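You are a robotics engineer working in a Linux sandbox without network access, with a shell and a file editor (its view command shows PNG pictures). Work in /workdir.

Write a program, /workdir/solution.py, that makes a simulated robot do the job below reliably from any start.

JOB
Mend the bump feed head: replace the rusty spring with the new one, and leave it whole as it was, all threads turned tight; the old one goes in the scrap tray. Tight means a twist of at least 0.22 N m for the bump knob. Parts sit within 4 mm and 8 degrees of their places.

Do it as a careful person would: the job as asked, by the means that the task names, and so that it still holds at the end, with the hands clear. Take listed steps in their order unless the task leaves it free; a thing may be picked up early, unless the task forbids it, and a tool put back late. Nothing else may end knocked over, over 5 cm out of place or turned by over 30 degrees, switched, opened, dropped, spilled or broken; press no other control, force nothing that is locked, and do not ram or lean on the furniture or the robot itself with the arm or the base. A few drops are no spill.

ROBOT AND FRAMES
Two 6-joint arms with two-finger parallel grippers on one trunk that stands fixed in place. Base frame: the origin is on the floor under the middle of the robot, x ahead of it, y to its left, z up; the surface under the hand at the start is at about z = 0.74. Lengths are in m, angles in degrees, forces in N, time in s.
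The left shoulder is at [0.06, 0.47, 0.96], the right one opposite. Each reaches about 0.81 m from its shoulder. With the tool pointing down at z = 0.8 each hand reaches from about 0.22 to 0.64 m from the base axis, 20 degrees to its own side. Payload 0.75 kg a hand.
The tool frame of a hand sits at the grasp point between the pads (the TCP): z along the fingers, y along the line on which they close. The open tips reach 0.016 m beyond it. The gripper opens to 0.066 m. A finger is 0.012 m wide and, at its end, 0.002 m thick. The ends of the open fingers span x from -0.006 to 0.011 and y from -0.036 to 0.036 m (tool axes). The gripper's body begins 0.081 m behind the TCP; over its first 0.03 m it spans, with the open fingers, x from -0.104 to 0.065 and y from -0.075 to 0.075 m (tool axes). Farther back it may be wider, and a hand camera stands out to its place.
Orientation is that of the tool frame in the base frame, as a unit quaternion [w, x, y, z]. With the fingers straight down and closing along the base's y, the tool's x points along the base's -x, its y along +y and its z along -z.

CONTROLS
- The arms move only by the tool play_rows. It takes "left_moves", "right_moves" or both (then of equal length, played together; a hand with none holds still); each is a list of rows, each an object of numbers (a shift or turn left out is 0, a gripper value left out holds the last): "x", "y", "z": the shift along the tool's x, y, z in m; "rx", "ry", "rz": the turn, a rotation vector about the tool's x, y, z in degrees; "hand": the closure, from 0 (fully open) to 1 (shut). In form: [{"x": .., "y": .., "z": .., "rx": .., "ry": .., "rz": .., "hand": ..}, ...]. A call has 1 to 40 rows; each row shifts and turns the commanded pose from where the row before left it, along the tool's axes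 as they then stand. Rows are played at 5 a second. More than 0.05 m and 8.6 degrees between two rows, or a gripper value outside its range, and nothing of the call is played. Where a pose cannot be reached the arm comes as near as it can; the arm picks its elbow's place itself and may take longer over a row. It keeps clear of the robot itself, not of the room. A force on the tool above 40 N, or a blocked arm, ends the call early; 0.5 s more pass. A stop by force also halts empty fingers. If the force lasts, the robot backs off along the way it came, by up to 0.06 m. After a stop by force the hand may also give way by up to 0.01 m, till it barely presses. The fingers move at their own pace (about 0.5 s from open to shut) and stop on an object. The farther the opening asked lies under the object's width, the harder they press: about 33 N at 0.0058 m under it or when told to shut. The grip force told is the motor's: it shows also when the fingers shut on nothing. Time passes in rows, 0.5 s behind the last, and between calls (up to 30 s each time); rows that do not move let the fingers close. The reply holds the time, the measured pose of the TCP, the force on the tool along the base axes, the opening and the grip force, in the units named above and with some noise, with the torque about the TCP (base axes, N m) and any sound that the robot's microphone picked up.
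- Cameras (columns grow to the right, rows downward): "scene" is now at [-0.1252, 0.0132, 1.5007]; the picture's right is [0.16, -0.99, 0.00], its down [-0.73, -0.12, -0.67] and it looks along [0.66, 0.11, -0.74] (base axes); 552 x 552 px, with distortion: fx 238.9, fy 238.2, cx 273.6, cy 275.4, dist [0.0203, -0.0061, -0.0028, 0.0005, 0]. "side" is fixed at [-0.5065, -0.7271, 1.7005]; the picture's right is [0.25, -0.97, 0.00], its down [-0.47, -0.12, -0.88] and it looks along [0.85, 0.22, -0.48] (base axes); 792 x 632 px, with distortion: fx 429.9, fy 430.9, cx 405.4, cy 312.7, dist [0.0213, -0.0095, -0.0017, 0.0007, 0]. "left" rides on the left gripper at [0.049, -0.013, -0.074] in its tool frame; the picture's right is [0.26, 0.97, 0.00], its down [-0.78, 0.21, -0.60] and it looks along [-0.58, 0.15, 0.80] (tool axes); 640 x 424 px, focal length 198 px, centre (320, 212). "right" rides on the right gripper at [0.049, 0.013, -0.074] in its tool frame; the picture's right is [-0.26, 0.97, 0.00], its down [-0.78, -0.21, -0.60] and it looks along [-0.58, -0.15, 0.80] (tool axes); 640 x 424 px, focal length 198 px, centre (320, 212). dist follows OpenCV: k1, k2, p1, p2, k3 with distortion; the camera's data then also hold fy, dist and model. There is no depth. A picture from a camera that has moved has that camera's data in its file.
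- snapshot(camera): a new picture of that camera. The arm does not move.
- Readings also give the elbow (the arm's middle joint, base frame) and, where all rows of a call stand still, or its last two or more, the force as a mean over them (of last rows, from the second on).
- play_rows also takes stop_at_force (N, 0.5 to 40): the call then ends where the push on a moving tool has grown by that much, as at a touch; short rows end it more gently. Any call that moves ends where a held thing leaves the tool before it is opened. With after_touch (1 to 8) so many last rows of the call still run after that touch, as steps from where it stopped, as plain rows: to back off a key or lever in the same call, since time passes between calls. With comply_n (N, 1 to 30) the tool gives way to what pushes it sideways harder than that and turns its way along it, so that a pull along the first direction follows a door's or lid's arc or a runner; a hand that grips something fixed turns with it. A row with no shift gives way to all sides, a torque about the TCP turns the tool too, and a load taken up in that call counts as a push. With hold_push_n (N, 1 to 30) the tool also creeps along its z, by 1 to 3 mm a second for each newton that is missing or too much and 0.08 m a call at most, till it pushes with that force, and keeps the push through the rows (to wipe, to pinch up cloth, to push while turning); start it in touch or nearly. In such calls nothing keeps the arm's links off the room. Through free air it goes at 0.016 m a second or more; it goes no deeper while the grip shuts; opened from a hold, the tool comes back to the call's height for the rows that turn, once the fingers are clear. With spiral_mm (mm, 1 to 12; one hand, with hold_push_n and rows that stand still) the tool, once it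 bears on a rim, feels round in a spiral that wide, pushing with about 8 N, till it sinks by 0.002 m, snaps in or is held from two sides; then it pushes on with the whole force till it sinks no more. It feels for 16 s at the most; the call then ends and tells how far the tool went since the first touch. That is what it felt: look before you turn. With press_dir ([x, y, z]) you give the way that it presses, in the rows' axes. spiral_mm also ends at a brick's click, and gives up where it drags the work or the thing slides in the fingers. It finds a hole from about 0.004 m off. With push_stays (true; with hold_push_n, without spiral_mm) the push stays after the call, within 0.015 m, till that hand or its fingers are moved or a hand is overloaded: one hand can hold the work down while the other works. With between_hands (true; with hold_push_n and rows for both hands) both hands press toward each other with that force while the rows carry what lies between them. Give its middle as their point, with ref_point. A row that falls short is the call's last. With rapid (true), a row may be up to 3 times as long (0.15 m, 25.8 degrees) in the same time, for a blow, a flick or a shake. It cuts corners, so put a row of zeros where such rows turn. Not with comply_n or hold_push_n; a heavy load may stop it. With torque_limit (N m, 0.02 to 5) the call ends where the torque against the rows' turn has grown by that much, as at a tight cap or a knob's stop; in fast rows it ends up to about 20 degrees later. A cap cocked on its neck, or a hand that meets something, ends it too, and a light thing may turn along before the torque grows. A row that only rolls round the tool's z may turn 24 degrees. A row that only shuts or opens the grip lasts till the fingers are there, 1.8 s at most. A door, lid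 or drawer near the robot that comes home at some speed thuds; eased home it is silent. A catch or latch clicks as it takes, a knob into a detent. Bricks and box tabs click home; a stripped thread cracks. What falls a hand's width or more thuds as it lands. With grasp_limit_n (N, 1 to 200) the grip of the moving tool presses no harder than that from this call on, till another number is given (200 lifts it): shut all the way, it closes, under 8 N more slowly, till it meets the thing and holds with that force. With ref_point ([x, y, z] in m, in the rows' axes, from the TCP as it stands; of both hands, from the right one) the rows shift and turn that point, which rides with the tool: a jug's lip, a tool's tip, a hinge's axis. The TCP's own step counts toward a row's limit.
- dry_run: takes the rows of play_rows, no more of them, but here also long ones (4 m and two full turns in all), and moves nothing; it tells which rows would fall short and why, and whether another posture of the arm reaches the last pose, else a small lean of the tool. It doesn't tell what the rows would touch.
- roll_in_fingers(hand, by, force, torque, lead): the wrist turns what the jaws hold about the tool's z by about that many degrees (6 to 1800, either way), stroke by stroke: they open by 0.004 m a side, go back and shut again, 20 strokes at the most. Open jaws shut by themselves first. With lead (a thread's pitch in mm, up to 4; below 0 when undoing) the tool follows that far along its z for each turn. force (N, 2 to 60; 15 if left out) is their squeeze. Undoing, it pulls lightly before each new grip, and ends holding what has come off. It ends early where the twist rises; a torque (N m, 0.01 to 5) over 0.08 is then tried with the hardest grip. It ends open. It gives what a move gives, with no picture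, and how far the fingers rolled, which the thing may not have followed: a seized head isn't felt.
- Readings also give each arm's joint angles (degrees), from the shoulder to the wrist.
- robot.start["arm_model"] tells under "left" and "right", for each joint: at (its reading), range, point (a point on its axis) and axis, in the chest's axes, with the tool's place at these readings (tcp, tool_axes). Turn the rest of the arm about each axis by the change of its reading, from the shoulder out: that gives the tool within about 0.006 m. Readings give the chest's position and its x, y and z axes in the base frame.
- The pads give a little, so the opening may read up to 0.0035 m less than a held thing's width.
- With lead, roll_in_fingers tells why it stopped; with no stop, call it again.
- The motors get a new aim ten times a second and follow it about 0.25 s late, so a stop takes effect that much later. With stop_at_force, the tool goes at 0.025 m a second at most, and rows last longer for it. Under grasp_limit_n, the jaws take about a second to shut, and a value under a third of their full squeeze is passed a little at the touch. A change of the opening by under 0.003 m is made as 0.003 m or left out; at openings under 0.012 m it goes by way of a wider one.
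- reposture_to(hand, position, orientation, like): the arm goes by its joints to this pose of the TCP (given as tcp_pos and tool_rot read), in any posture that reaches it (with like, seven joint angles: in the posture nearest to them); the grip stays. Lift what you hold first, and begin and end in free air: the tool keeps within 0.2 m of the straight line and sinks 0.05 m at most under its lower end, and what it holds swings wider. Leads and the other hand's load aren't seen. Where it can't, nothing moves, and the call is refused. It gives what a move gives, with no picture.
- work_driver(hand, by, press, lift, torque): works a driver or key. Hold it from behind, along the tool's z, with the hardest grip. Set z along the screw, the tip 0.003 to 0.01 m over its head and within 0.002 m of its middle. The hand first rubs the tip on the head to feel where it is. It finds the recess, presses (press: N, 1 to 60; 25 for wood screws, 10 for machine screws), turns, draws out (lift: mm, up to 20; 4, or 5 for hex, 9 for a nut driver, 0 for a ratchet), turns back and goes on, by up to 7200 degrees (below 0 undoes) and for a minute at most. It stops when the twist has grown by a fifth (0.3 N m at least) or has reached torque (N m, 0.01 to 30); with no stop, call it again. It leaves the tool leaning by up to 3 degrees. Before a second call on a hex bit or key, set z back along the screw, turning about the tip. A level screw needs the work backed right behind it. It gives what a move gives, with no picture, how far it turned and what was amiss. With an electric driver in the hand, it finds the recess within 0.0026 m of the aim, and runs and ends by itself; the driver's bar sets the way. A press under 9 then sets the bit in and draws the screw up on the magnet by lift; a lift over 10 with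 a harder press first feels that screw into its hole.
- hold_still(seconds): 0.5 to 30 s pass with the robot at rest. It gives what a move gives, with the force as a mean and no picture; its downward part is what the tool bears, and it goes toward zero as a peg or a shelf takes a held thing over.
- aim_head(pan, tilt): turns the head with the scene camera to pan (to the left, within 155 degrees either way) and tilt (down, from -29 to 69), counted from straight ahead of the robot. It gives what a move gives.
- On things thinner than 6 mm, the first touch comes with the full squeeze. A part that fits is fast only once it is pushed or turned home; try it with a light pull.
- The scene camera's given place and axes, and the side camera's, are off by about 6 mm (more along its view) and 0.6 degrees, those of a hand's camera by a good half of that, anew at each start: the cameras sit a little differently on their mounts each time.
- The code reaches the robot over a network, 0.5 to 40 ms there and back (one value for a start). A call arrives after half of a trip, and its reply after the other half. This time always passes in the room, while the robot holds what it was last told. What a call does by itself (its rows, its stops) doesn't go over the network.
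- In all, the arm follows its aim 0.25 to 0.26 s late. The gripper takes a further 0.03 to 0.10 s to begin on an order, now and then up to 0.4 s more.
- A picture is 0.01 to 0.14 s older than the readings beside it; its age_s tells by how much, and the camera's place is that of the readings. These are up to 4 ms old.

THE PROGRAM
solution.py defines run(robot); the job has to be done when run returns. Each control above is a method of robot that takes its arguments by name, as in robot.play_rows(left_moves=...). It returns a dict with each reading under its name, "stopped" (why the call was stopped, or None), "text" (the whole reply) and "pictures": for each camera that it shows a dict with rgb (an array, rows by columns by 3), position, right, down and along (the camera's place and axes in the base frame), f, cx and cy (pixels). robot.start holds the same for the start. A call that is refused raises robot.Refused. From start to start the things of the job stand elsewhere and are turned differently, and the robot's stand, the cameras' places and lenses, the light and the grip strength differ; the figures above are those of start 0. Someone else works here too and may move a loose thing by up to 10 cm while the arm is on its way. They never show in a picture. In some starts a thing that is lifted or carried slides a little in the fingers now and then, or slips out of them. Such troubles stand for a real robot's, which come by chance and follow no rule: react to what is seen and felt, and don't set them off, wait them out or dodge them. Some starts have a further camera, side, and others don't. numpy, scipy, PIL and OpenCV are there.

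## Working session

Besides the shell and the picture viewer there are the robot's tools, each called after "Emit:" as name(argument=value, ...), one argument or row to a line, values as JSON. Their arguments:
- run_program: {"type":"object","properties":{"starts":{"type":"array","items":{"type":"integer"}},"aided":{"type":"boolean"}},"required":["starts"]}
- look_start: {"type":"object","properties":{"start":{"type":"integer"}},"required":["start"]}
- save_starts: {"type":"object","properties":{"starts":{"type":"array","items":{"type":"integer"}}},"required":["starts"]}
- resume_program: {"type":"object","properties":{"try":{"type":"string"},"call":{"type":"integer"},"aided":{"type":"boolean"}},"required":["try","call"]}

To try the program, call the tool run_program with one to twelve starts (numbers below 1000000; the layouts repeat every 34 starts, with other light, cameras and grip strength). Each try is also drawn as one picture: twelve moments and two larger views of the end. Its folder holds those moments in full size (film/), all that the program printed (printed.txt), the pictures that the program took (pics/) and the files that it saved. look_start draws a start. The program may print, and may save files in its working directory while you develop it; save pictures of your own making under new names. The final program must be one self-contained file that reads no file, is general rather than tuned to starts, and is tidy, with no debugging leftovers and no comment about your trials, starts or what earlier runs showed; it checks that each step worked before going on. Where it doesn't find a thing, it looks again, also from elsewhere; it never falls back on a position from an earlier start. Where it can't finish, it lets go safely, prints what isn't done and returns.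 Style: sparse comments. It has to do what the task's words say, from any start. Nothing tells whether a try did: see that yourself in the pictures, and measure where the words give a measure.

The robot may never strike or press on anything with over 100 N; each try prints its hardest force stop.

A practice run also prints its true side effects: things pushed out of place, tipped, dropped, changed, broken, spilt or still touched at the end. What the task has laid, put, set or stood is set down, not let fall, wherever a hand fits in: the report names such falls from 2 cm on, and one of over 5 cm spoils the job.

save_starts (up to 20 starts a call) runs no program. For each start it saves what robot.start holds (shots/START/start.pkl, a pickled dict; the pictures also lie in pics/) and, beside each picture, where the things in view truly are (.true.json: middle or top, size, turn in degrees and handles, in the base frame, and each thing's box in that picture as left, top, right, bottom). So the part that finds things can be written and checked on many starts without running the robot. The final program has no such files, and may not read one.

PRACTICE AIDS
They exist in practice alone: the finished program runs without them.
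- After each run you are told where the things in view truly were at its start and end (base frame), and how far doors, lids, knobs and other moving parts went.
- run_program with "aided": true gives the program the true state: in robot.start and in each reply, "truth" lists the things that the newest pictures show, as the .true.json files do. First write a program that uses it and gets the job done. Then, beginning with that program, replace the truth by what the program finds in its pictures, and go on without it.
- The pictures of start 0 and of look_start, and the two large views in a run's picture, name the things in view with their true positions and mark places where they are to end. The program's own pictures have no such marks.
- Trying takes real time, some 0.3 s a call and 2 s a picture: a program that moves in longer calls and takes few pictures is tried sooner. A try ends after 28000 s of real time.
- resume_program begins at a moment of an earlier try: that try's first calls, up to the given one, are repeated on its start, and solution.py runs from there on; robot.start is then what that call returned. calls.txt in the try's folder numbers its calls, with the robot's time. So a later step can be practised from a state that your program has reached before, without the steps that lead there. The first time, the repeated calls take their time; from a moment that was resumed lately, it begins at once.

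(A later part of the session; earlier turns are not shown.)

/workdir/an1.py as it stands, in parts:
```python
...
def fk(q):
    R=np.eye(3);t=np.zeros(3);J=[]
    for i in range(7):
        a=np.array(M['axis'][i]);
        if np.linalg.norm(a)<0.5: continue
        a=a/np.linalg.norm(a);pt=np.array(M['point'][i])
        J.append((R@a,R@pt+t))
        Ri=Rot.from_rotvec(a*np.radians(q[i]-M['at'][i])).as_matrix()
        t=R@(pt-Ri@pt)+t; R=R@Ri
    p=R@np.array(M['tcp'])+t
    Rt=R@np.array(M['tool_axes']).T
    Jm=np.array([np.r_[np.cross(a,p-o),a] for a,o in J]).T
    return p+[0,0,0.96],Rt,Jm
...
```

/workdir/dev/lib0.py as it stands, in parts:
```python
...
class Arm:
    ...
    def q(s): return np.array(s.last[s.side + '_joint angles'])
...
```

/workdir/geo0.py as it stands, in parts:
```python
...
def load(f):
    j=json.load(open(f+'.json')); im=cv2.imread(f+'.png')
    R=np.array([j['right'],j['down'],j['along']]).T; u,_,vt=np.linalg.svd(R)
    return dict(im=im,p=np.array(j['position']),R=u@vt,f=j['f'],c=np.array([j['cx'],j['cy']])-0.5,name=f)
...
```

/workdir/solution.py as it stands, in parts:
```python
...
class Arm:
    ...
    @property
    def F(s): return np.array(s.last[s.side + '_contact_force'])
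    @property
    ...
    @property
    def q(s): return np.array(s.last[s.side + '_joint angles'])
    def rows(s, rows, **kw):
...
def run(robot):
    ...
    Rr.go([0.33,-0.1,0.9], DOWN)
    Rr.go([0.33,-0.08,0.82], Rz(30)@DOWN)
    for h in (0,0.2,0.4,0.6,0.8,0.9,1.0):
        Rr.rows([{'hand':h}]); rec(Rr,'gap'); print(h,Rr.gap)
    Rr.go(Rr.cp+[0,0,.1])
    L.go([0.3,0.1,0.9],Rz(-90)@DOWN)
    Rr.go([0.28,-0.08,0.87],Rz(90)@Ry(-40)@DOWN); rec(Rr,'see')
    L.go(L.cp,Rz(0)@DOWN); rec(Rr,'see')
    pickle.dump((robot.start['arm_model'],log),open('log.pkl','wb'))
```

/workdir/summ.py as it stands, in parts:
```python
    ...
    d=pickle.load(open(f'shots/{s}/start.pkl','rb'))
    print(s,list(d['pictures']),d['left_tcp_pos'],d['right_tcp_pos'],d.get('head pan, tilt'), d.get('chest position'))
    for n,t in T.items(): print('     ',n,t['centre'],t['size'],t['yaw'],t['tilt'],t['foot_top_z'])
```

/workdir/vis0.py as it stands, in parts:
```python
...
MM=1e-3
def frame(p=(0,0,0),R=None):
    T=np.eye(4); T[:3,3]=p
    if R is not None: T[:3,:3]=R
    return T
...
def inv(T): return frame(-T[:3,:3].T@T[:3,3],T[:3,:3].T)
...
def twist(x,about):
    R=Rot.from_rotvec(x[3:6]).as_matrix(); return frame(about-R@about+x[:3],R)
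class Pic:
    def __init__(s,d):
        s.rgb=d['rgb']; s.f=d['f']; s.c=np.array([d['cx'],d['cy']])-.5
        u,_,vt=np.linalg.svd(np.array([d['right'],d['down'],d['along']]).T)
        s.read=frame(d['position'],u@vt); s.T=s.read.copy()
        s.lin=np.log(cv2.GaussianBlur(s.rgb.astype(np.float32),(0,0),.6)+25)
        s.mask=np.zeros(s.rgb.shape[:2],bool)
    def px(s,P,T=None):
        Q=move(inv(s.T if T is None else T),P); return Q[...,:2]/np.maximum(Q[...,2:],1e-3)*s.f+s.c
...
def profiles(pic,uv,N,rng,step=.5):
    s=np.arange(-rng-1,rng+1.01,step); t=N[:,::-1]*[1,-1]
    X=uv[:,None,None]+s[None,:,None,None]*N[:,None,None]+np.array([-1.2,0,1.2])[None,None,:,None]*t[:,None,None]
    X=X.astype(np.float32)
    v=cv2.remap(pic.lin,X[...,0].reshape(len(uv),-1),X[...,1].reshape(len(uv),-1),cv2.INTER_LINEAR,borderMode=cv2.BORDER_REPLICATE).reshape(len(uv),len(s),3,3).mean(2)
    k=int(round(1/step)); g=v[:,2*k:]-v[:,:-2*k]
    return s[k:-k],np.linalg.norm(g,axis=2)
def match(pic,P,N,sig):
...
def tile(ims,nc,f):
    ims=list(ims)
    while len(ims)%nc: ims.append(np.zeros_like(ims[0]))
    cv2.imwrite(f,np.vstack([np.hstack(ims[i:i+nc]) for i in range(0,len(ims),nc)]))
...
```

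View /workdir/v/a.png

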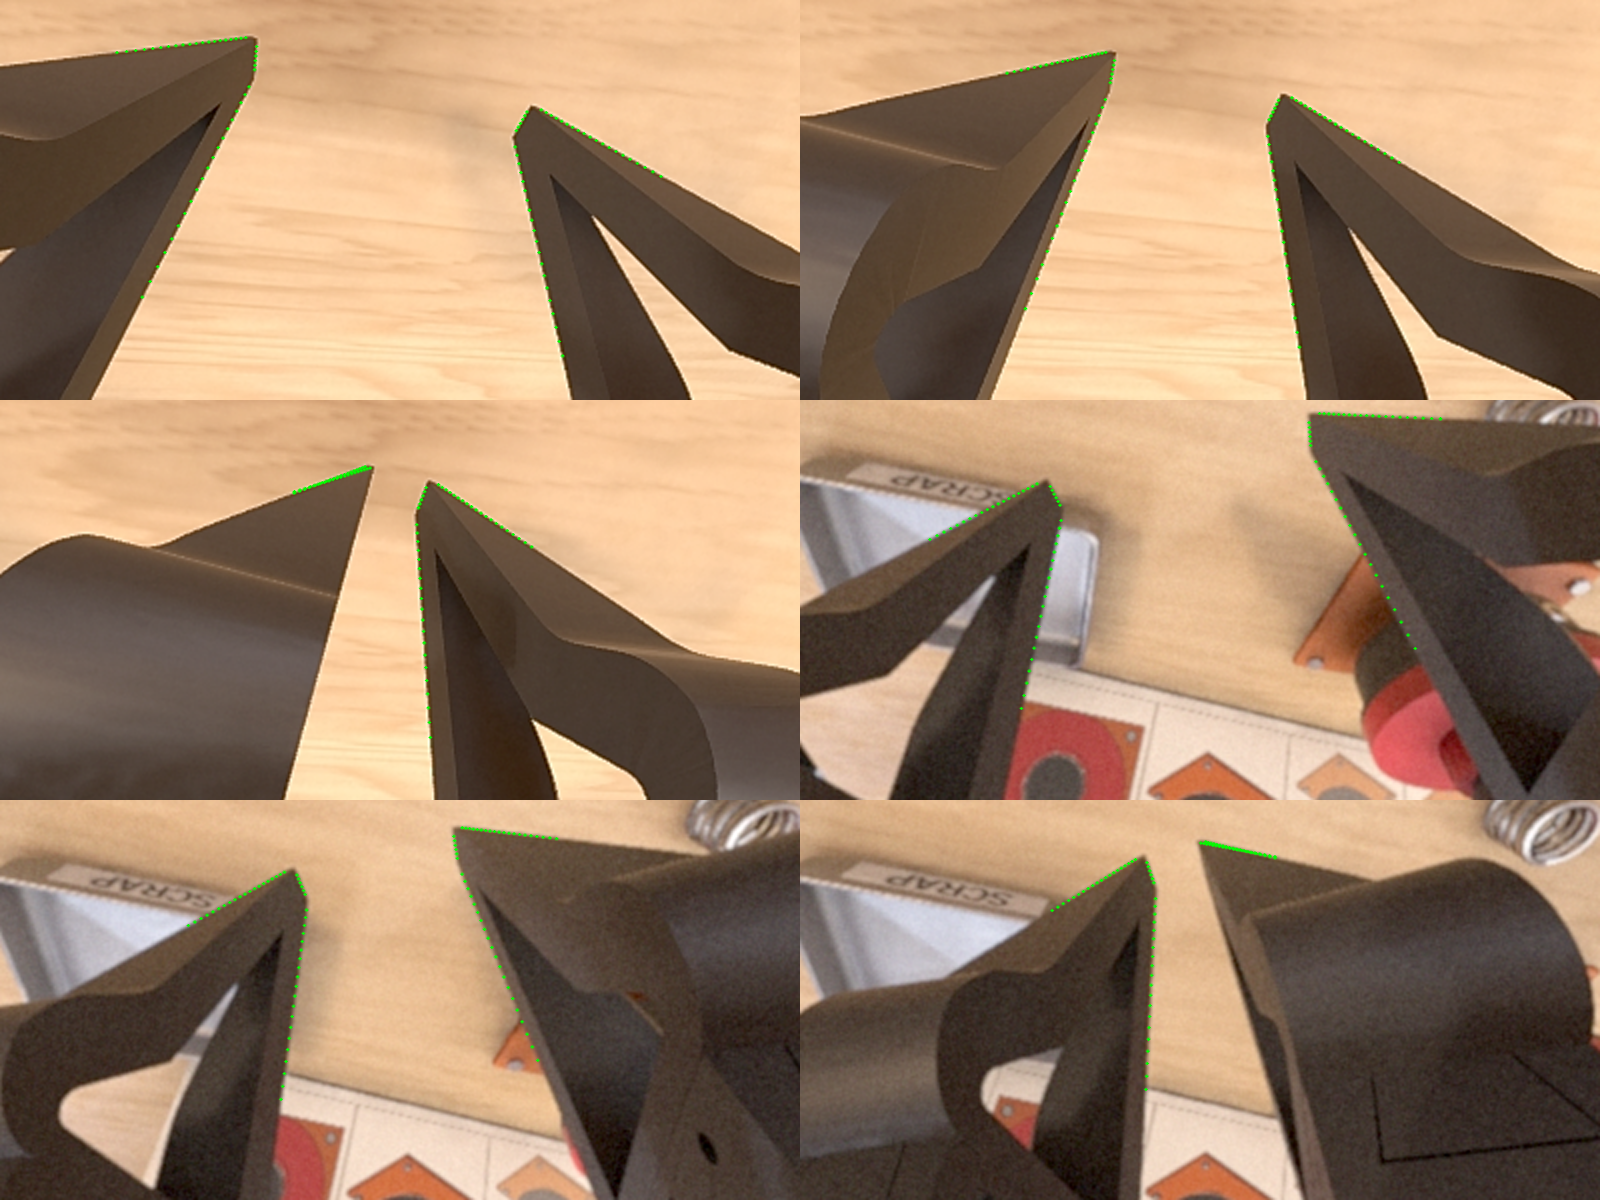

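```bash
cd /workdir; cat > an9.py <<'E'
from vis0 import *
def fsegs(gap,dx=0,dz=0):
    P,T=[],[]
    for sg in(-1,1):
        V=lambda x,y,z:np.array([x+dx,sg*(gap/2/MM+.17+y),z+dz])*MM
        for A,B,n,e in((V(4.88,1.24,16),V(10.71,14.77,-14),20,.06),(V(4.88,0,16),V(-4.88,0,16),8,.2),(V(-4.88,0,16),V(-22.42,4.67,-34),24,.06)):
            s=np.linspace(e,1-e,n); P.append(A+s[:,None]*(B-A)); T.append(np.tile(B-A,(n,1)))
    return np.vstack(P),np.vstack(T)
def calib(p,X,gap,dx,dz):
    P,T=fsegs(gap,dx,dz); x=np.zeros(6); Pi=np.diag(1/np.r_[[.004]*3,[.006]*3]**2); c=X[:3,3]
    p.T=X; t=p.px(P+T*1e-3)-p.px(P); t/=np.linalg.norm(t,axis=1,keepdims=True); N=t[:,::-1]*[1,-1]
    best=None
    grid=np.stack(np.meshgrid(*[np.arange(-10,10.1,1)*MM]*3),-1).reshape(-1,3)
    uv=p.px(P); s,g=profiles(p,uv,N,45,1.); g=g**2/(g**2+.4**2)
    Q=(P[None]-c-grid[:,None])@X[:3,:3]; d=((Q[...,:2]/Q[...,2:]*p.f+p.c-uv)*N).sum(2)
    sc=g[np.arange(len(P)),np.clip(np.round(d-s[0]).astype(int),0,len(s)-1)].sum(1)
    x[:3]=grid[sc.argmax()]
    for sig in(3,2,1.5,1,1):
        p.T=twist(x,c)@X; tgt,w=match(p,P,N,sig)
        f=lambda x:((p.px(P,twist(x,c)@X)-tgt)*N).sum(1)
        for _ in range(3):
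            r=f(x); J=np.array([(f(x+1e-5*e)-r)/1e-5 for e in np.eye(6)]).T
            W=w/(1+(r/(.5*sig))**2)/.3; H=J.T@(J*W[:,None])+Pi; x=x-np.linalg.solve(H,J.T@(W*r)+Pi@x)
    return x,(w*(abs(r)<.7)).mean(),np.median(abs(r))
out=[]
for s in range(34):
    d=pickle.load(open(f'shots/{s}/start.pkl','rb')); line=f'{s}'
    for side in('left','right'):
        p=Pic(d['pictures'][side]); q=d[side+'_tool_rot']; tool=frame(d[side+'_tcp_pos'],Rot.from_quat(q[1:]+q[:1]).as_matrix())
        X=inv(tool)@p.read; x,q,m=calib(p,X,d[side+'_finger_gap'],3.5,-2); out.append(np.r_[x,X[:3,3],side=='left']); line+=f'  {(x[:3]*1e3).round(1)} {np.degrees(x[3:]).round(2)} {q:.2f} {m:.2f}'
    print(line)
out=np.array(out)
for k in(1,0):
    o=out[out[:,-1]==k]; print(o.mean(0)*1e3,o.std(0)*1e3)
E
python3 an9.py
```

```text
0  [-1.7 -2.3  4.3] [ 0.11  0.16 -0.08] 0.95 0.10  [-2.  -0.5 -4.2] [ 0.13 -0.1  -0.01] 0.97 0.13
1  [ 0.5 -1.5  0.4] [-0.11  0.1   0.1 ] 0.99 0.09  [-1.5 -1.2  1.2] [ 0.14 -0.23 -0.07] 0.97 0.13
2  [ 7.  -1.6 -4.3] [ 0.16  0.2  -0.38] 0.98 0.09  [ 0.4 -5.8 -1. ] [-0.05  0.03  0.19] 0.93 0.12
3  [-0.5 -2.3 -1.7] [-0.39  0.28  0.61] 0.97 0.11  [-2.  -1.6  1.4] [0.02 0.12 0.11] 0.99 0.12
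4  [-5.7  1.1 -1.3] [ 0.37  0.24 -0.06] 0.98 0.15  [ 0.8 -1.1 -2. ] [-0.34  0.12  0.15] 0.96 0.08
5  [-5.9 -0.5  4.7] [-0.17  0.05 -0.28] 0.98 0.10  [-4.  -1.   3.5] [ 0.09 -0.27  0.05] 0.95 0.14
6  [-2.1  5.4 -1.4] [ 0.15  0.1  -0.08] 0.98 0.11  [ 0.3 -0.6 -6.1] [-0.31 -0.07  0.28] 0.99 0.13
7  [ 3.3 -1.1 -5.7] [ 0.06  0.03 -0.04] 0.97 0.12  [ 3.9  0.4 -0.7] [-0.15  0.03  0.24] 0.99 0.07
8  [  3.7   1.5 -11.1] [-0.01 -0.32 -0.29] 0.95 0.06  [  4.1   2.  -13.7] [ 0.    0.33 -0.12] 0.99 0.10
9  [ 0.1 -0.8 -0.8] [ 0.15  0.34 -0.3 ] 0.94 0.09  [-0.5 -1.9  0.3] [0.3  0.   0.46] 0.96 0.14
10  [ 4.6 -2.6 -6.2] [-0.01  0.19 -0.29] 0.96 0.10  [-5.6  1.1 -3.7] [ 0.12  0.17 -0.06] 0.98 0.14
11  [ 4.8 -0.4 -1.2] [ 0.06  0.49 -0.12] 0.96 0.08  [ 2.4 -0.9 -1.1] [-0.    0.26 -0.05] 0.97 0.09
12  [ 0.9 -4.1 -1.6] [ 0.33 -0.06 -0.33] 0.98 0.08  [-0.7 -1.   0.1] [ 0.01 -0.03 -0.07] 0.98 0.11
13  [ 5.   4.4 -2.1] [-0.23  0.18  0.21] 0.95 0.07  [-4.4 -2.   2.6] [ 0.3  -0.21  0.04] 0.91 0.16
14  [-3.8 -2.3 -0.3] [ 0.1  -0.03 -0.12] 0.98 0.09  [-0.2  0.5 -2.9] [-0.09 -0.13  0.05] 0.96 0.08
15  [-3.9  2.   1.1] [-0.    0.17 -0.17] 0.96 0.12  [  3.4  -0.5 -12.1] [-0.31  0.04  0.43] 0.98 0.08
16  [0.9 1.3 2.5] [-0.03  0.07  0.08] 0.96 0.09  [-4.9 -0.4 -1.6] [ 0.27 -0.24 -0.18] 0.95 0.14
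17  [-7.  -1.9  1.4] [-0.08  0.07  0.03] 0.99 0.09  [-0.   2.9 -4.1] [-0.1  -0.35  0.12] 0.96 0.13
18  [ 2.5  3.3 -0.3] [-0.01 -0.07 -0.32] 0.96 0.09  [ 1.3 -2.3 -4.5] [-0.12 -0.02  0.16] 0.95 0.10
19  [ 4.6 -0.2 -1.6] [-0.15  0.39 -0.09] 0.99 0.06  [ 1.   0.3 -2. ] [ 0.02  0.01 -0.  ] 0.93 0.12
20  [-5.1  1.3  2.2] [ 0.12  0.07 -0.22] 0.96 0.08  [ 0.7 -0.6 -2.7] [-0.2   0.23  0.06] 0.94 0.08
21  [ 1.4  0.4 -2.1] [ 0.12  0.19 -0.19] 0.95 0.07  [-0.2 -0.  -2.8] [-0.11 -0.11  0.22] 0.99 0.08
22  [ 0.3  3.4 -3.1] [-0.15  0.34 -0.18] 0.97 0.07  [ 2.6  2.8 -8.2] [-0.27 -0.1   0.13] 0.98 0.09
23  [-1.3  1.   3.3] [0.01 0.06 0.06] 0.99 0.07  [-2.3 -0.1  4.2] [-0.39  0.25  0.33] 0.96 0.12
24  [ 5.  -4.  -5.4] [-0.15 -0.03 -0.  ] 0.95 0.19  [-2.1  1.1 -5.3] [ 0.3  -0.    0.06] 0.99 0.10
25  [-2.2  3.4  5.2] [-0.09 -0.14 -0.17] 0.93 0.14  [ 0.4 -1.  -5.1] [ 0.02  0.11 -0.16] 0.97 0.07
26  [ 3.9 -1.8 -3.5] [0.01 0.31 0.11] 0.97 0.08  [0.9 2.5 0.4] [-0.25  0.14  0.12] 0.96 0.11
27  [ 2.  -0.2 -4.3] [0.13 0.1  0.04] 0.99 0.06  [-2.  -5.  -0.3] [-0.03  0.01  0.04] 0.99 0.09
28  [-3.5  1.1 -5.2] [-0.03  0.13 -0.27] 0.95 0.08  [-1.   1.4 -4.7] [-0.21  0.16 -0.19] 0.97 0.10
29  [ 1.2 -1.7 -4.1] [-0.06 -0.12 -0.16] 0.96 0.08  [ 6.4  4.  -9.7] [ 0.2  -0.   -0.11] 0.99 0.08
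30  [-4.4 -2.3  0.3] [ 0.04 -0.    0.15] 0.98 0.09  [-1.9  2.5  3.6] [-0.24  0.06  0.4 ] 0.98 0.10
31  [ 0.4  2.8 -1.9] [-0.15  0.13  0.01] 0.97 0.08  [ 0.8 -1.3 -5.1] [-0.12  0.2   0.46] 0.95 0.11
32  [ 2.3  0.1 -3.1] [-0.25  0.22  0.12] 0.99 0.06  [-1.4  0.3 -2. ] [ 0.03 -0.14 -0.1 ] 0.96 0.12
33  [ 1.5  1.5 -3.8] [ 0.23  0.01 -0.37] 0.99 0.07  [-0.4 -0.2 -0.3] [ 0.11  0.14 -0.14] 0.93 0.08
[   0.261    0.075   -1.496    0.038    1.959   -1.547   48.675  -12.904  -74.466 1000.   ] [3.611 2.319 3.409 2.794 2.838 3.512 0.565 0.609 0.281 0.   ]
[ -0.229  -0.212  -2.601  -0.627   0.207   1.459  48.42   12.824 -73.157   0.   ] [2.565 2.    4.082 3.319 2.829 3.192 0.533 0.463 0.478 0.   ]
```

```bash
cd /workdir
cat > dev/a_geom.py <<'E'
"""Mend a bump feed head: strip it, swap the rusty spring for the new one and rebuild it.

The arms' readings are off by millimetres and degrees, so every grasp and fit is steered by
the hand cameras: outlines of the known parts are fitted to the pictures.
"""
import cv2
import numpy as np
from scipy.spatial.transform import Rotation

MM = 1e-3
DEG = np.pi / 180
TABLE = 0.74
UP = np.array([0.0, 0.0, 1.0])
DOWN = np.diag([-1.0, 1.0, -1.0])
norm = np.linalg.norm


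class Failed(Exception):
    pass


def frame(p=(0, 0, 0), R=np.eye(3)):
    T = np.eye(4)
    T[:3, :3], T[:3, 3] = R, p
    return T


def inverse(T):
    return frame(-T[:3, :3].T @ T[:3, 3], T[:3, :3].T)


def apply(T, points):
    return points @ T[:3, :3].T + T[:3, 3]


def turn(vector):
    return Rotation.from_rotvec(vector).as_matrix()


def rotvec(R):
    return Rotation.from_matrix(R).as_rotvec()


def yawed(degrees):
    return turn(UP * degrees * DEG)


def twisted(T, x, about=None):
    """T shifted by x[:3] and turned by x[3:] about a point (its own origin by default)."""
    about = T[:3, 3] if about is None else about
    R = turn(x[3:])
    return frame(about - R @ about + x[:3], R) @ T


def difference(A, B):
    """The twist that takes B to A."""
    return np.r_[A[:3, 3] - B[:3, 3], rotvec(A[:3, :3] @ B[:3, :3].T)]


def skew(v):
    return np.cross(np.eye(3), v)


def spread(mm, degrees):
    return np.diag(np.r_[np.broadcast_to(mm, 3) * MM, np.broadcast_to(degrees, 3) * DEG] ** 2)


def wrap(degrees, period=360.0):
    return (degrees + period / 2) % period - period / 2

E
cat > dev/b_vision.py <<'E'

# Turned parts: (radius, height) corners in mm. A third number says which outlines show in a
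# picture: RIM for the circle at that corner, SIDE for the flank that follows it.
RIM, SIDE = 1, 2
BOTH = RIM | SIDE
PROFILES = {
    'housing': [(0, 30), (50, 30, BOTH), (50, 53), (52, 53), (52, 58), (0, 58)],
    'cover': [(54.5, 0, BOTH), (54.5, 11.7, RIM), (26.55, 11.7, BOTH), (26.55, 27, RIM), (22, 27), (22, 10)],
    'knob': [(0, 0), (23, 0, BOTH), (23, 16, RIM), (15, 20.5), (0, 23)],
}
SEAT = {'cover': 58.3 * MM, 'knob': 89 * MM}
PLATE = np.array([55.0, 60.0, 5.5])
BOLT = np.array([45.0, 50.0, 9.5])

# One finger in mm (tool x, distance from the pad, tool z).
FINGER_EDGES = [((8.6, 1.4, 16), (14.4, 14.9, -14), 20), ((7.2, 0.2, 16), (0.2, 0.2, 16), 8),
                ((-1.2, 0.2, 16), (-18.7, 4.8, -34), 24)]
FINGER_HULLS = [[(8.6, 0, 16), (8.6, 1.4, 16), (-1.2, 0.2, 16), (-29, 7.5, -64), (-29, 40, -64), (18, 23, -32),
                 (18, 0, -32), (18, 0, -64), (18, 40, -64)],
                [(17, 0, -24), (17, 24, -24), (25, 0, -31), (25, 27, -31), (31, 0, -42), (31, 32, -42), (33, 0, -64),
                 (33, 40, -64), (0, 40, -64)]]


def finger_points(points, gap, side):
    P = np.array(points, float) * MM
    P[..., 1] = side * (P[..., 1] + gap / 2)
    return P


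def ring_of(radius, z, count, centre=(0, 0)):
    a = np.arange(count) * 2 * np.pi / count
    tangents = np.c_[-np.sin(a), np.cos(a), 0 * a]
    return np.c_[centre[0] + radius * np.cos(a), centre[1] + radius * np.sin(a), 0 * a + z], tangents


def line_of(a, b, count):
    s = (np.arange(count)[:, None] + 1.0) / (count + 1)
    return np.add(a, s * np.subtract(b, a)), np.tile(np.subtract(b, a), (count, 1))


def outline(name, eye):
    """Points and tangents (mm, in the part's frame) of the edges that show from eye."""
    pieces, profile = [], PROFILES[name]
    bearing, distance = np.arctan2(eye[1], eye[0]), np.hypot(eye[0], eye[1])
    for (r, z, *shows), (r1, z1, *_) in zip(profile, profile[1:] + profile[:1]):
        if shows and shows[0] & RIM:
            pieces.append(ring_of(r, z, int(20 + 1.4 * r)))
        if shows and shows[0] & SIDE and distance > r + 3:
            for a in bearing + np.array([-1, 1]) * np.arccos(r / distance):
                c, s = np.cos(a), np.sin(a)
                pieces.append(line_of((r * c, r * s, z), (r1 * c, r1 * s, z1), int(2 + abs(z1 - z) / 3)))
    if name == 'housing':
        corners = np.array([(1, 1), (-1, 1), (-1, -1), (1, -1)])
        for a, b in zip(corners, np.roll(corners, -1, 0)):
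            out = (a + b) / 2
            z = 0 if out @ eye[:2] > abs(out) @ PLATE[:2] else PLATE[2]
            pieces.append(line_of(np.r_[a * PLATE[:2], z], np.r_[b * PLATE[:2], z], 30))
            pieces.append(ring_of(4.1, BOLT[2], 12, a * BOLT[:2]))
    return tuple(np.vstack(part) for part in zip(*pieces))


def first_hit(name, eye, rays):
    """How far along each ray from eye (mm, in the part's frame) the part is met."""
    hit, profile = np.full(len(rays), np.inf), PROFILES[name]
    (ex, ey, ez), (dx, dy, dz) = eye, rays.T
    with np.errstate(all='ignore'):
        for (r0, z0, *_), (r1, z1, *_) in zip(profile, profile[1:]):
            if z0 == z1:
                t = (z0 - ez) / dz
                r = np.hypot(ex + t * dx, ey + t * dy)
                found = [(t, (r >= min(r0, r1)) & (r <= max(r0, r1)))]
            else:
                k = (r1 - r0) / (z1 - z0)
                e = r0 + k * (ez - z0)
                a, b = dx * dx + dy * dy - (k * dz) ** 2, ex * dx + ey * dy - e * k * dz
                root = np.sqrt(b * b - a * (ex * ex + ey * ey - e * e))
                found = [(t, abs(ez + t * dz - (z0 + z1) / 2) <= abs(z1 - z0) / 2)
                         for t in ((-b - root) / a, (-b + root) / a)]
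            for t, inside in found:
                hit = np.where(inside & (t > 0) & (t < hit), t, hit)
    return hit


class Picture:
    def __init__(self, shot):
        self.rgb, self.f = shot['rgb'], shot['f']
        self.centre = np.array([shot['cx'], shot['cy']]) - 0.5
        u, _, vt = np.linalg.svd(np.array([shot['right'], shot['down'], shot['along']]).T)
        self.given = self.pose = frame(shot['position'], u @ vt)
        self.log = np.log(cv2.GaussianBlur(self.rgb.astype(np.float32), (0, 0), 0.6) + 25)
        self.hidden = np.zeros(self.rgb.shape[:2], np.uint8)

    def project(self, points, pose=None):
        Q = apply(inverse(self.pose if pose is None else pose), points)
        return Q[..., :2] / np.maximum(Q[..., 2:], 3 * MM) * self.f + self.centre

    def on_plane(self, pixels, z):
        rays = np.c_[(pixels - self.centre) / self.f, np.ones(len(pixels))] @ self.pose[:3, :3].T
        return self.pose[:3, 3] + rays * ((z - self.pose[2, 3]) / np.minimum(rays[:, 2:], -1e-3))

    def shows(self, pixels):
        ok = ((pixels > 4) & (pixels < np.array(self.hidden.shape[::-1]) - 5)).all(-1)
        u, v = pixels[ok].round().astype(int).T
        ok[ok] = self.hidden[v, u] == 0
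        return ok

    def hide_fingers(self, mount, gap):
        for side in (-1, 1):
            for hull in FINGER_HULLS:
                pixels = self.project(finger_points(hull, gap, side), mount)
                cv2.fillConvexPoly(self.hidden, cv2.convexHull(pixels.round().astype(np.int32)), 1)
        self.hidden = cv2.dilate(self.hidden, np.ones((7, 7), np.uint8))

    def normals(self, points, tangents):
        t = self.project(points + 1e-5 * tangents / norm(tangents, axis=1)[:, None]) - self.project(points)
        return t[:, ::-1] * [1, -1] / (norm(t, axis=1)[:, None] + 1e-15)

    def edges(self, parts, others=()):
        """Visible edge points of the parts, given as (name, pose), with their picture normals."""
        eye, found = self.pose[:3, 3], []
        for name, T in parts:
            P, tangents = outline(name, apply(inverse(T), eye) / MM)
            found.append((apply(T, P * MM), tangents @ T[:3, :3].T))
        P, tangents = (np.vstack(part) for part in zip(*found))
        ok = self.shows(self.project(P)) & ((P - eye) @ self.pose[:3, 2] > 10 * MM)
        for name, T in [*parts, *others]:
            rays = (P - eye) @ T[:3, :3] / MM
            ok &= first_hit(name, apply(inverse(T), eye) / MM, rays) > 1 - 1.5 / norm(rays, axis=1)
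        return P[ok], self.normals(P[ok], tangents[ok])

    def contrast(self, pixels, normals, reach, step):
        """Offsets along the normals, and the strength of the edge at each."""
        s, k = np.arange(-reach - 1, reach + 1.01, step), round(1 / step)
        along = np.array([-1.2, 0, 1.2])[:, None] * (normals[:, ::-1] * [1, -1])[:, None, None]
        grid = (pixels[:, None, None] + s[:, None, None] * normals[:, None, None] + along).astype(np.float32)
        colours = cv2.remap(self.log, grid.reshape(len(pixels), -1, 2), None, cv2.INTER_LINEAR,
                            borderMode=cv2.BORDER_REPLICATE).reshape(len(pixels), len(s), 3, 3).mean(2)
        return s[k:-k], norm(colours[:, 2 * k:] - colours[:, :-2 * k], axis=2)

    def nearest_edges(self, pixels, normals, sigma):
        s, g = self.contrast(pixels, normals, max(3, int(2.5 * sigma + 1)), 0.5)
        peak = (g[:, 1:-1] > g[:, :-2]) & (g[:, 1:-1] >= g[:, 2:])
        score = peak * (g ** 2.3 / (g ** 2 + 0.15 ** 2) * np.exp(-0.5 * (s / sigma) ** 2))[:, 1:-1]
        i, j = np.arange(len(g)), score.argmax(1) + 1
        a, b, c = g[i, j - 1], g[i, j], g[i, j + 1]
        offset = s[j] + np.clip(0.25 * (a - c) / np.minimum(a - 2 * b + c, -1e-6), -0.5, 0.5)
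        return pixels + offset[:, None] * normals, peak[i, j - 1] * b ** 2 / (b ** 2 + 0.15 ** 2)


class Fit:
    """Moves the camera by a twist x about a point, with prior covariance cov, till the edges match."""

    def __init__(self, pic, edges, about, cov, search=0, sigmas=(3, 2, 1.5, 1, 1)):
        self.pic, self.start, self.about, self.prior = pic, pic.pose, about, np.linalg.inv(cov)
        self.x, self.cov, self.quality, self.count = np.zeros(6), cov, 0.0, 0
        for sigma in ([None] if search else []) + list(sigmas):
            pic.pose = twisted(self.start, self.x, about)
            self.points, self.normals = edges()
            if len(self.points) < 12:
                self.x, self.cov, self.quality, self.count = np.zeros(6), cov, 0.0, 0
                break
            pixels = pic.project(self.points)
            if sigma is None:
                self.solve(pixels + self.best_shift(pixels, search), np.ones(len(pixels)), 3.0, 100.0)
            else:
                self.solve(*pic.nearest_edges(pixels, self.normals, sigma), sigma, sigma / 2)
        pic.pose = self.start

    def best_shift(self, pixels, reach):
        s, g = self.pic.contrast(pixels, self.normals, int(reach * 1.42 + 2), 1.0)
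        g, steps = g ** 2 / (g ** 2 + 0.2 ** 2), np.arange(-reach, reach + 1)
        shifts = np.stack(np.meshgrid(steps, steps), -1).reshape(-1, 2)
        score = g[np.arange(len(g)), np.round(shifts @ self.normals.T - s[0]).astype(int)].sum(1)
        return shifts[score.argmax()]

    def solve(self, targets, weights, sigma, scale):
        def misses(x):
            return ((self.pic.project(self.points, twisted(self.start, x, self.about)) - targets) * self.normals).sum(1)

        for _ in range(3):
            r = misses(self.x)
            J = np.array([misses(self.x + 1e-5 * e) - r for e in np.eye(6)]).T / 1e-5
            w = weights / (1 + (r / scale) ** 2) / sigma ** 2
            self.cov = np.linalg.inv(J.T @ (J * w[:, None]) + self.prior)
            self.x = self.x - self.cov @ (J.T @ (w * r) + self.prior @ self.x)
        self.hits = weights * (abs(misses(self.x)) < 0.8)
        self.quality, self.count = self.hits.mean(), len(r)

    def moved(self, T):
        """Where a part at T is, if it is the part that is off and not the camera."""
        return inverse(twisted(np.eye(4), self.x, self.about)) @ T


def fit_mount(pic, given, gap):
    """The camera's true pose in the tool frame, from the outline of the open fingers."""
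    lines = [line_of(*finger_points([a, b], gap, side), n) for side in (-1, 1) for a, b, n in FINGER_EDGES]
    P, tangents = (np.vstack(part) for part in zip(*lines))
    pic.pose = given
    pixels, normals = pic.project(P), pic.normals(P, tangents)
    s, g = pic.contrast(pixels, normals, 60, 1.0)
    shifts = np.stack(np.meshgrid(*[np.arange(-15, 16) * MM] * 3), -1).reshape(-1, 3)
    index = np.round(((pic.project(P - shifts[:, None]) - pixels) * normals).sum(2) - s[0]).astype(int)
    score = (g ** 2 / (g ** 2 + 0.4 ** 2))[np.arange(len(P)), index.clip(0, len(s) - 1)].sum(1)
    pic.pose = frame(given[:3, 3] + shifts[score.argmax()], given[:3, :3])
    fit = Fit(pic, lambda: (P, normals), pic.pose[:3, 3], spread(5, 0.6))
    return twisted(pic.pose, fit.x), fit.quality

E
cat > dev/c_arm.py <<'E'

JOINTS = [0, 1, 3, 4, 5, 6]


class Kinematics:
    def __init__(self, start, side):
        model = start['arm_model'][side]
        chest = np.array(start['chest position'])
        self.zero = np.array(model['at'])[JOINTS] * DEG
        self.limits = np.array(model['range'])[JOINTS] * DEG
        self.points = np.array(model['point'])[JOINTS] + chest
        self.axes = np.array(model['axis'])[JOINTS]
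        self.axes /= norm(self.axes, axis=1)[:, None]
        self.tool = frame(model['tcp'] + chest, turn(rotvec(np.array(model['tool_axes']).T)))
        self.shoulder = self.points[1]

    def forward(self, q):
        """The tool's pose and the Jacobian."""
        T, axes, points = np.eye(4), [], []
        for point, axis, R in zip(self.points, self.axes, turn(self.axes * (q - self.zero)[:, None])):
            axes.append(T[:3, :3] @ axis)
            points.append(apply(T, point))
            T = T @ frame(point - R @ point, R)
        T = T @ self.tool
        return T, np.c_[np.cross(axes, T[:3, 3] - points), axes].T

    def solve(self, T, q):
        """Joint angles for pose T, starting from q, or None where it is out of reach."""
        low, high = (self.limits + [3 * DEG, -3 * DEG]).T
        low[2] = 12 * DEG
        for _ in range(40):
            now, J = self.forward(q)
            error = difference(T, now)
            if norm(error) < 1e-6:
                return q
            step = np.linalg.solve(J.T @ J + 1e-7 * np.eye(6), J.T @ error)
            q = np.clip(q + step * min(1, 0.4 / abs(step).max()), low, high)
        return None


class Arm:
    """One arm: moves to true poses, making up for joint friction and for errors in the readings."""

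    def __init__(self, robot, side):
        self.robot, self.side, self.reply = robot, side, robot.start
        self.kin = Kinematics(robot.start, side)
        self.take(robot.start)
        self.aim = self.q.copy()
        self.slack = np.array([0.35, 0.7, 0.6, 0.05, 0.1, 0.4]) * DEG
        self.lag = np.zeros(6)
        self.given_mount = self.mount = inverse(self.read) @ Picture(robot.start['pictures'][side]).given
        self.origin = np.array([0.4, 0.0, TABLE])
        sd = np.r_[[1.5 * DEG] * 6, [30 * MM] * 2, 3 * MM, 5 * DEG, [0.4 * MM] * 3, [0.2 * DEG] * 3,
                   [0.01] * 9, [3 * DEG] * 9]
        self.weights, self.doubt, self.offset = np.zeros(len(sd)), np.diag(sd ** 2), np.zeros(6)

    def take(self, reply):
        self.reply = reply
        w, x, y, z = self.value('tool_rot')
        self.read = frame(self.value('tcp_pos'), Rotation.from_quat([x, y, z, w]).as_matrix())
        q = np.array(self.value('joint angles'))[JOINTS] * DEG
        T, J = self.kin.forward(q)
        J, error = J[:3] / (0.1 * MM), (self.read[:3, 3] - T[:3, 3]) / (0.1 * MM)
        self.q = q + np.linalg.solve(J.T @ J + np.eye(6) / (0.03 * DEG) ** 2, J.T @ error)
        self.read = frame(self.read[:3, 3], self.kin.forward(self.q)[0][:3, :3])
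        self.gap, self.force = self.value('finger_gap'), np.array(self.value('contact_force'))

    def value(self, key):
        return self.reply[f'{self.side}_{key}']

    def basis(self, q):
        """How the error of the read pose depends on joint offsets, on the head's place and on the tool's."""
        T, J = self.kin.forward(q)
        arm, R = T[:3, 3] - self.origin, T[:3, :3]
        place = np.c_[np.eye(6)[:, :3], np.r_[np.cross(UP, arm), UP]]
        return np.c_[J, place, np.kron(np.eye(2), R), np.kron(np.eye(6), arm - 0.12 * UP)]

    def true_pose(self, q):
        return twisted(self.kin.forward(q)[0], self.basis(q) @ self.weights + self.offset)

    @property
    def pose(self):
        return self.true_pose(self.q)

    def joints_for(self, T, q=None):
        q = self.q if q is None else q
        for _ in range(3):
            q = self.kin.solve(twisted(T, -(self.basis(q) @ self.weights + self.offset)), q)
            if q is None:
                return None
        return q

    def look(self):
        pic = Picture(self.robot.snapshot(camera=self.side)['pictures'][self.side])
        q = self.kin.solve(pic.given @ inverse(self.given_mount), self.q)
        pic.q = self.q if q is None else q
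        pic.tool = self.true_pose(pic.q)
        pic.pose = pic.tool @ self.mount
        pic.hide_fingers(self.mount, self.gap)
        return pic

    def locate(self, pic, parts, others=(), search=0, least=0.5):
        """Corrects the pose by a picture of fixed parts. The others are held: their poses are in the tool frame."""
        B = self.basis(pic.q)
        prior = B @ self.doubt @ B.T + spread(0.5, 0.15)
        tool = twisted(self.kin.forward(pic.q)[0], B @ self.weights)
        pic.pose = tool @ self.mount
        fit = Fit(pic, lambda: pic.edges(parts, [(n, pic.pose @ inverse(self.mount) @ T) for n, T in others]),
                  tool[:3, 3], prior, search, (6, 4, 3, 2, 1.5, 1, 1) if search else (3, 2, 1.5, 1, 1))
        if fit.quality >= least:
            gain = self.doubt @ B.T @ np.linalg.inv(prior)
            self.weights = self.weights + gain @ fit.x
            self.doubt = self.doubt - gain @ (prior - fit.cov) @ gain.T
            self.offset = np.zeros(6)
            self.offset = difference(twisted(tool, fit.x), self.true_pose(pic.q))
        pic.tool = self.true_pose(pic.q)
        pic.pose = pic.tool @ self.mount
        return fit

    def play(self, rows, **options):
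        before = self.q
        self.take(self.robot.play_rows(**{self.side + '_moves': rows}, **options))
        return before

    def drive(self, aims, hand=None, **options):
        """Plays one row for each set of joint angles."""
        poses = [self.kin.forward(q)[0] for q in [self.aim, *aims]]
        rows = []
        for A, B in zip(poses, poses[1:]):
            D = inverse(A) @ B
            count = int(max(norm(D[:3, 3]) / 0.048, norm(rotvec(D[:3, :3])) / (8.4 * DEG))) + 1
            part = rotvec(D[:3, :3]) / count
            for i in range(count):
                values = np.r_[turn(-i * part) @ D[:3, 3] / count, part / DEG]
                rows.append(dict(zip(('x', 'y', 'z', 'rx', 'ry', 'rz'), map(float, values))))
                if hand is not None:
                    rows[-1]['hand'] = hand
        self.aim = aims[-1]
        for i in range(0, len(rows), 40):
            self.play(rows[i:i + 40], **options)
            if self.reply['stopped'] or 'out of reach' in self.reply['text']:
                self.aim = self.q + self.lag
                return False
        return True

    def follow(self, path, **options):
        """Moves through joint angles, leading each joint by its friction in the way that it goes."""
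        start, lead, aims = self.q, self.aim - self.q - self.lag, []
        lead = lead.clip(-self.slack, self.slack)
        least = np.array([0.025, 0.04, 0.05, 0.04, 0.04, 0.5]) * DEG
        for a, b in zip([start, *path], path):
            lead = np.where(abs(b - a) > least, np.sign(b - a) * self.slack, lead)
            aims.append(b + self.lag + lead)
        if not self.drive(aims, **options):
            return False
        last = path[-1] - (path[-2] if len(path) > 1 else start)
        moved = (abs(self.q - start) > 0.15 * DEG) & (last * (self.q - start) > 0) & (abs(last) > least)
        behind = self.aim - self.q
        self.lag = np.where(moved, 0.5 * (self.lag + behind - np.sign(last) * self.slack), self.lag)
        self.lag = self.lag.clip(behind - self.slack, behind + self.slack)
        return True

    def line(self, T, step=0.025):
        """Joint angles along the straight line to T, or None."""
        now, q, path = self.pose, self.q, []
        d = difference(T, now)
        count = int(max(norm(d[:3]) / step, norm(d[3:]) / (7.5 * DEG))) + 1
        for i in range(1, count + 1):
            q = self.joints_for(twisted(now, d * i / count), q)
            if q is None:
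                return None
            path.append(q)
        return path

    def move(self, T, step=0.025, **options):
        path = self.line(T, step)
        if path is None:
            raise Failed(f'the {self.side} arm cannot reach {T[:3, 3].round(3)}')
        return self.follow(path, **options)

    def settle(self, T, across=0.6, along=1.2, tries=8):
        for _ in range(tries):
            d = difference(T, self.pose)
            if norm(d[:2]) < across * MM and abs(d[2]) < along * MM and norm(d[3:5]) < 0.6 * DEG:
                return True
            self.move(T)
        return False

    def measure_friction(self):
        lags = []
        swing = np.array([2.5, -2.5, 4, 2, 2, 3]) * DEG
        centre = self.aim
        for a, b in ((0.5, 1), (0.5, 0), (-0.5, -1), (-0.5, 0)):
            self.drive([centre + swing * s for s in (a, (a + b) / 2, b)])
            lags.append(self.aim - self.q)
        self.slack = np.maximum(0.85 * (lags[3] - lags[1]) / 2 * np.sign(swing), 0.02 * DEG)
        self.lag = (lags[3] + lags[1]) / 2

    def set_gap(self, gap, **options):
        self.play([{'hand': float(np.clip(1 - gap / 0.066, 0, 1))}], **options)

E
cat > dev/dbg.py <<'E'

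import pickle, os
np.set_printoptions(precision=2, suppress=True, linewidth=220)
def show(A, tag='', T=None):
    s = f"{tag} {A.side[0]} t{A.reply['t']:.0f} p {(A.pose[:3,3]-[0,0,TABLE])*1e3}"
    if T is not None: s += f" err {difference(A.pose,T)*np.r_[[1e3]*3,[57.3]*3]}"
    print(s, 'F', A.force, 'T', A.value('ft_torque'), 'gap', A.gap, A.value('finger_force'), 'lead', (A.aim-A.q-A.lag)/DEG, A.reply['stopped'] or '', extra(A.reply))
def extra(r):
    return [l for l in r['text'].split('\n') if not any(k in l for k in ('_tcp_pos','_tool_rot','_contact_force','_ft_torque','_finger_','_joint angles','_elbow','chest ','head pan','joints allow','_mean force')) and not l.startswith('t: ')] or ''
def truth(r, *names):
    for t in r.get('truth', []):
        if 'centre' in t and t['name'] != 'leaflet' and (not names or any(n in t['name'] for n in names)): print('   truth', t['name'], t['centre'], t['size'], t['yaw'], t['tilt'], t['foot_top_z'])
def overlay(pic, fits, name, sc=2):
    im = (255*(pic.rgb[:,:,::-1]/255.)**.75).astype(np.uint8)
    im = cv2.resize(im, None, fx=sc, fy=sc, interpolation=cv2.INTER_CUBIC)
    cs,_ = cv2.findContours(cv2.resize(pic.hidden,None,fx=sc,fy=sc), cv2.RETR_LIST, cv2.CHAIN_APPROX_SIMPLE); cv2.drawContours(im, cs, -1, (255,0,255), 1)
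    for f in fits:
        if not f.count: continue
        for u, h in zip(pic.project(f.points, twisted(f.start, f.x, f.about)), f.hits):
            cv2.circle(im, tuple((((u+.5)*sc-.5)*16).round().astype(int)), 14, (0,255,0) if h > .3 else (255,255,0), -1, cv2.LINE_AA, 4)
    cv2.imwrite(name, im)
def dump(name, *objs):
    class P(pickle.Pickler):
        def persistent_id(s, o):
            if hasattr(o, 'Refused') and not isinstance(o, type): return 'robot'
            if isinstance(o, type) and o.__name__ in globals() and globals()[o.__name__] is o and o.__module__==Arm.__module__: return 'cls:'+o.__name__
    with open(name, 'wb') as f: P(f, 2).dump(objs)
def restore(name, robot):
    class U(pickle.Unpickler):
        def persistent_load(s, k): return robot if k == 'robot' else globals()[k[4:]]
    return U(open(name, 'rb')).load()

E
cat > build.sh <<'E'
#!/bin/bash
cd /workdir; cat dev/a_geom.py dev/b_vision.py dev/c_arm.py dev/dbg.py "$@" > solution.py; python3 -m py_compile solution.py
E
chmod +x build.sh
cat > dev/ex4.py <<'E'
def stack(H, names): return [('housing',H)]+[(n,H@frame(UP*SEAT[n])) for n in names]
def run(robot):
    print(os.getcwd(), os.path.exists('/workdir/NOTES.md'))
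    L, R = Arm(robot,'left'), Arm(robot,'right')
    c=[t for t in robot.start['truth'] if t['name']=='head cover'][0]['centre']
    H=frame([c[0],c[1],TABLE]); L.origin=H[:3,3]
    L.mount,q=fit_mount(Picture(robot.start['pictures']['left']),L.given_mount,L.gap); print(L.mount[:3,3]*1e3,q)
    R.move(frame([.3,-.3,1.0],DOWN))
    at=lambda z,x=0,y=0,yaw=-45: frame(H[:3,3]+np.array([x,y,z])*MM,yawed(yaw)@DOWN)
    L.move(at(190,-20,20)); show(L,'go',at(190,-20,20))
    L.measure_friction(); print('slack',L.slack/DEG,'lag',L.lag/DEG)
    for i,T in enumerate([at(170,-20,20),at(150,0,0,0),at(150,0,0,-90),at(140)]):
        L.move(T); show(L,'go',T)
        pic=L.look(); f=L.locate(pic,stack(H,['cover','knob']),search=25 if i==0 else 0); print(f.quality,f.count,f.x*np.r_[[1e3]*3,[57.3]*3],L.offset*np.r_[[1e3]*3,[57.3]*3]); overlay(pic,[f],f'o{i}.png')
    for z in (140,135,130,125,120,125,130,140,160):
        for k in range(4):
            L.move(at(z)); show(L,f'z{z}',at(z))
    for x,y in ((1,0),(-1,0),(0,2),(-3,0),(10,10),(0,0)):
        for k in range(4):
            L.move(at(140,x,y)); show(L,f'xy{x},{y}',at(140,x,y))
    pic=L.look(); f=L.locate(pic,stack(H,['cover','knob'])); print(f.quality,f.count,f.x*np.r_[[1e3]*3,[57.3]*3])
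    dump('state.pkl',L,R,H)
E
./build.sh dev/ex4.py
```

```text
(no output)
```

Emit:
run_program(
  starts=[0],
  aided=true,
)

```text
start 0: the program ran to its end; ended at 60 s after 75 calls; force stops 0; side effects: none; picture: runs/006_start0/film.png
truly, at the start (base frame, m): new spring middle [0.308, 0.045, 0.753], turned 14.0 degrees; head cover middle [0.42, 0.08, 0.812], turned -90.0 degrees; bump knob middle [0.42, 0.08, 0.841], turned -90.0 degrees; scrap tray top [0.44, -0.17, 0.744], turned -90.0 degrees; scrap tray middle [0.44, -0.17, 0.751], turned -90.0 degrees; leaflet middle [0.634, 0.032, 0.873], turned -99.0 degrees
truly, at the end (base frame, m): new spring middle [0.308, 0.045, 0.753], turned 14.0 degrees; head cover middle [0.42, 0.08, 0.812], turned -90.0 degrees; bump knob middle [0.42, 0.08, 0.841], turned -90.0 degrees; scrap tray top [0.44, -0.17, 0.744], turned -90.0 degrees; leaflet middle [0.634, 0.032, 0.873], turned -99.0 degrees; scrap tray middle [0.44, -0.17, 0.751], turned -90.0 degrees
.17] F [-5.9  4.3  1. ] T [0.0, -0.09, 0.09] gap 0.066 0.0 lead [-0.31  0.56  0.31 -0.03 -0.13 -0.24]  
xy0,2 l t52 p [420.13  81.87 139.39] err [ 0.13 -0.13 -0.61 -0.11  0.11 -0.09] F [ 7.7 -9.5 -0.8] T [0.06, 0.11, 0.1] gap 0.066 0.1 lead [-0.25 -0.62  0.31 -0.03 -0.1  -0.04]  
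xy-3,0 l t52 p [418.43  81.64 139.02] err [ 1.43  1.64 -0.98 -0.01  0.18  0.05] F [10.7 -9.3 -1.5] T [0.02, 0.07, -0.07] gap 0.066 0.0 lead [ 0.31 -0.62  0.29 -0.03 -0.1   0.47]  
xy-3,0 l t53 p [416.94  80.18 139.06] err [-0.06  0.18 -0.94 -0.05  0.16  0.02] F [ 6.9 -6.3 -2.1] T [-0.14, -0.02, -0.08] gap 0.066 0.2 lead [ 0.31 -0.62  0.23 -0.03 -0.03  0.47]  
xy-3,0 l t54 p [415.88  79.99 139.78] err [-1.12 -0.01 -0.22  0.34 -0.15  0.01] F [ 1.1 -0.6 -4.3] T [-0.11, -0.05, -0.11] gap 0.066 0.1 lead [ 0.2  -0.59 -0.31  0.03  0.04  0.15]  
xy-3,0 l t54 p [415.97  78.94 140.23] err [-1.03 -1.06  0.23 -0.01 -0.05  0.24] F [ 2.5 -1.8 -4.6] T [0.13, 0.02, -0.01] gap 0.066 0.1 lead [-0.31 -0.57 -0.31  0.03 -0.11 -0.27]  
xy10,10 l t55 p [430.9   92.35 141.11] err [ 0.9   2.35  1.11 -0.05 -0.08  0.43] F [-7.2  7.1 -1.1] T [-0.07, 0.01, 0.12] gap 0.066 0.0 lead [-0.19  0.62 -0.31  0.03  0.13 -0.47]  
xy10,10 l t56 p [429.65  89.63 141.65] err [-0.35 -0.37  1.65  0.03 -0.16  0.05] F [-9.1  8.8 -0.6] T [-0.09, -0.03, 0.11] gap 0.066 0.0 lead [ 0.26  0.62 -0.29  0.03  0.08 -0.47]  
xy10,10 l t57 p [430.28  88.68 140.06] err [ 0.28 -1.32  0.06 -0.01 -0.19 -0.36] F [-5.8  5.5  0.2] T [0.11, 0.08, 0.06] gap 0.066 0.0 lead [-0.31  0.55 -0.02  0.03 -0.11 -0.26]  
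xy10,10 l t57 p [430.92  88.13 140.13] err [ 0.92 -1.87  0.13 -0.3  -0.19 -0.33] F [ 4.9 -6.8 -1.4] T [-0.04, -0.08, 0.01] gap 0.066 0.0 lead [-0.31 -0.62  0.31 -0.    0.08  0.04]  
xy0,0 l t58 p [419.23  79.18 139.43] err [-0.77 -0.82 -0.57 -0.05  0.04 -0.02] F [ 6.2 -5.5 -1.6] T [-0.09, -0.08, -0.09] gap 0.066 0.1 lead [ 0.27 -0.62  0.29 -0.03  0.13  0.44]  
xy0,0 l t59 p [419.36  81.55 139.55] err [-0.64  1.55 -0.45  0.3   0.36  0.36] F [ 4.6 -4.3 -2.3] T [0.04, 0.11, -0.06] gap 0.066 0.1 lead [-0.27 -0.62  0.27 -0.03 -0.07  0.18]  
xy0,0 l t60 p [420.5   80.59 139.58] err [ 0.5   0.59 -0.42 -0.03  0.06  0.38] F [ 5.5 -5.4 -1.7] T [0.09, 0.04, 0.09] gap 0.066 0.0 lead [ 0.31 -0.62  0.22 -0.03 -0.1  -0.08]  
xy0,0 l t60 p [420.3   79.83 142.16] err [ 0.3  -0.17  2.16  0.05 -0.    0.05] F [-2.1  1.8 -3.5] T [-0.12, -0.01, 0.11] gap 0.066 0.0 lead [ 0.31 -0.6  -0.12  0.   -0.09 -0.14]  
0.7699954 282 [-0.08 -0.1  -0.04  0.02 -0.05  0.02]
```

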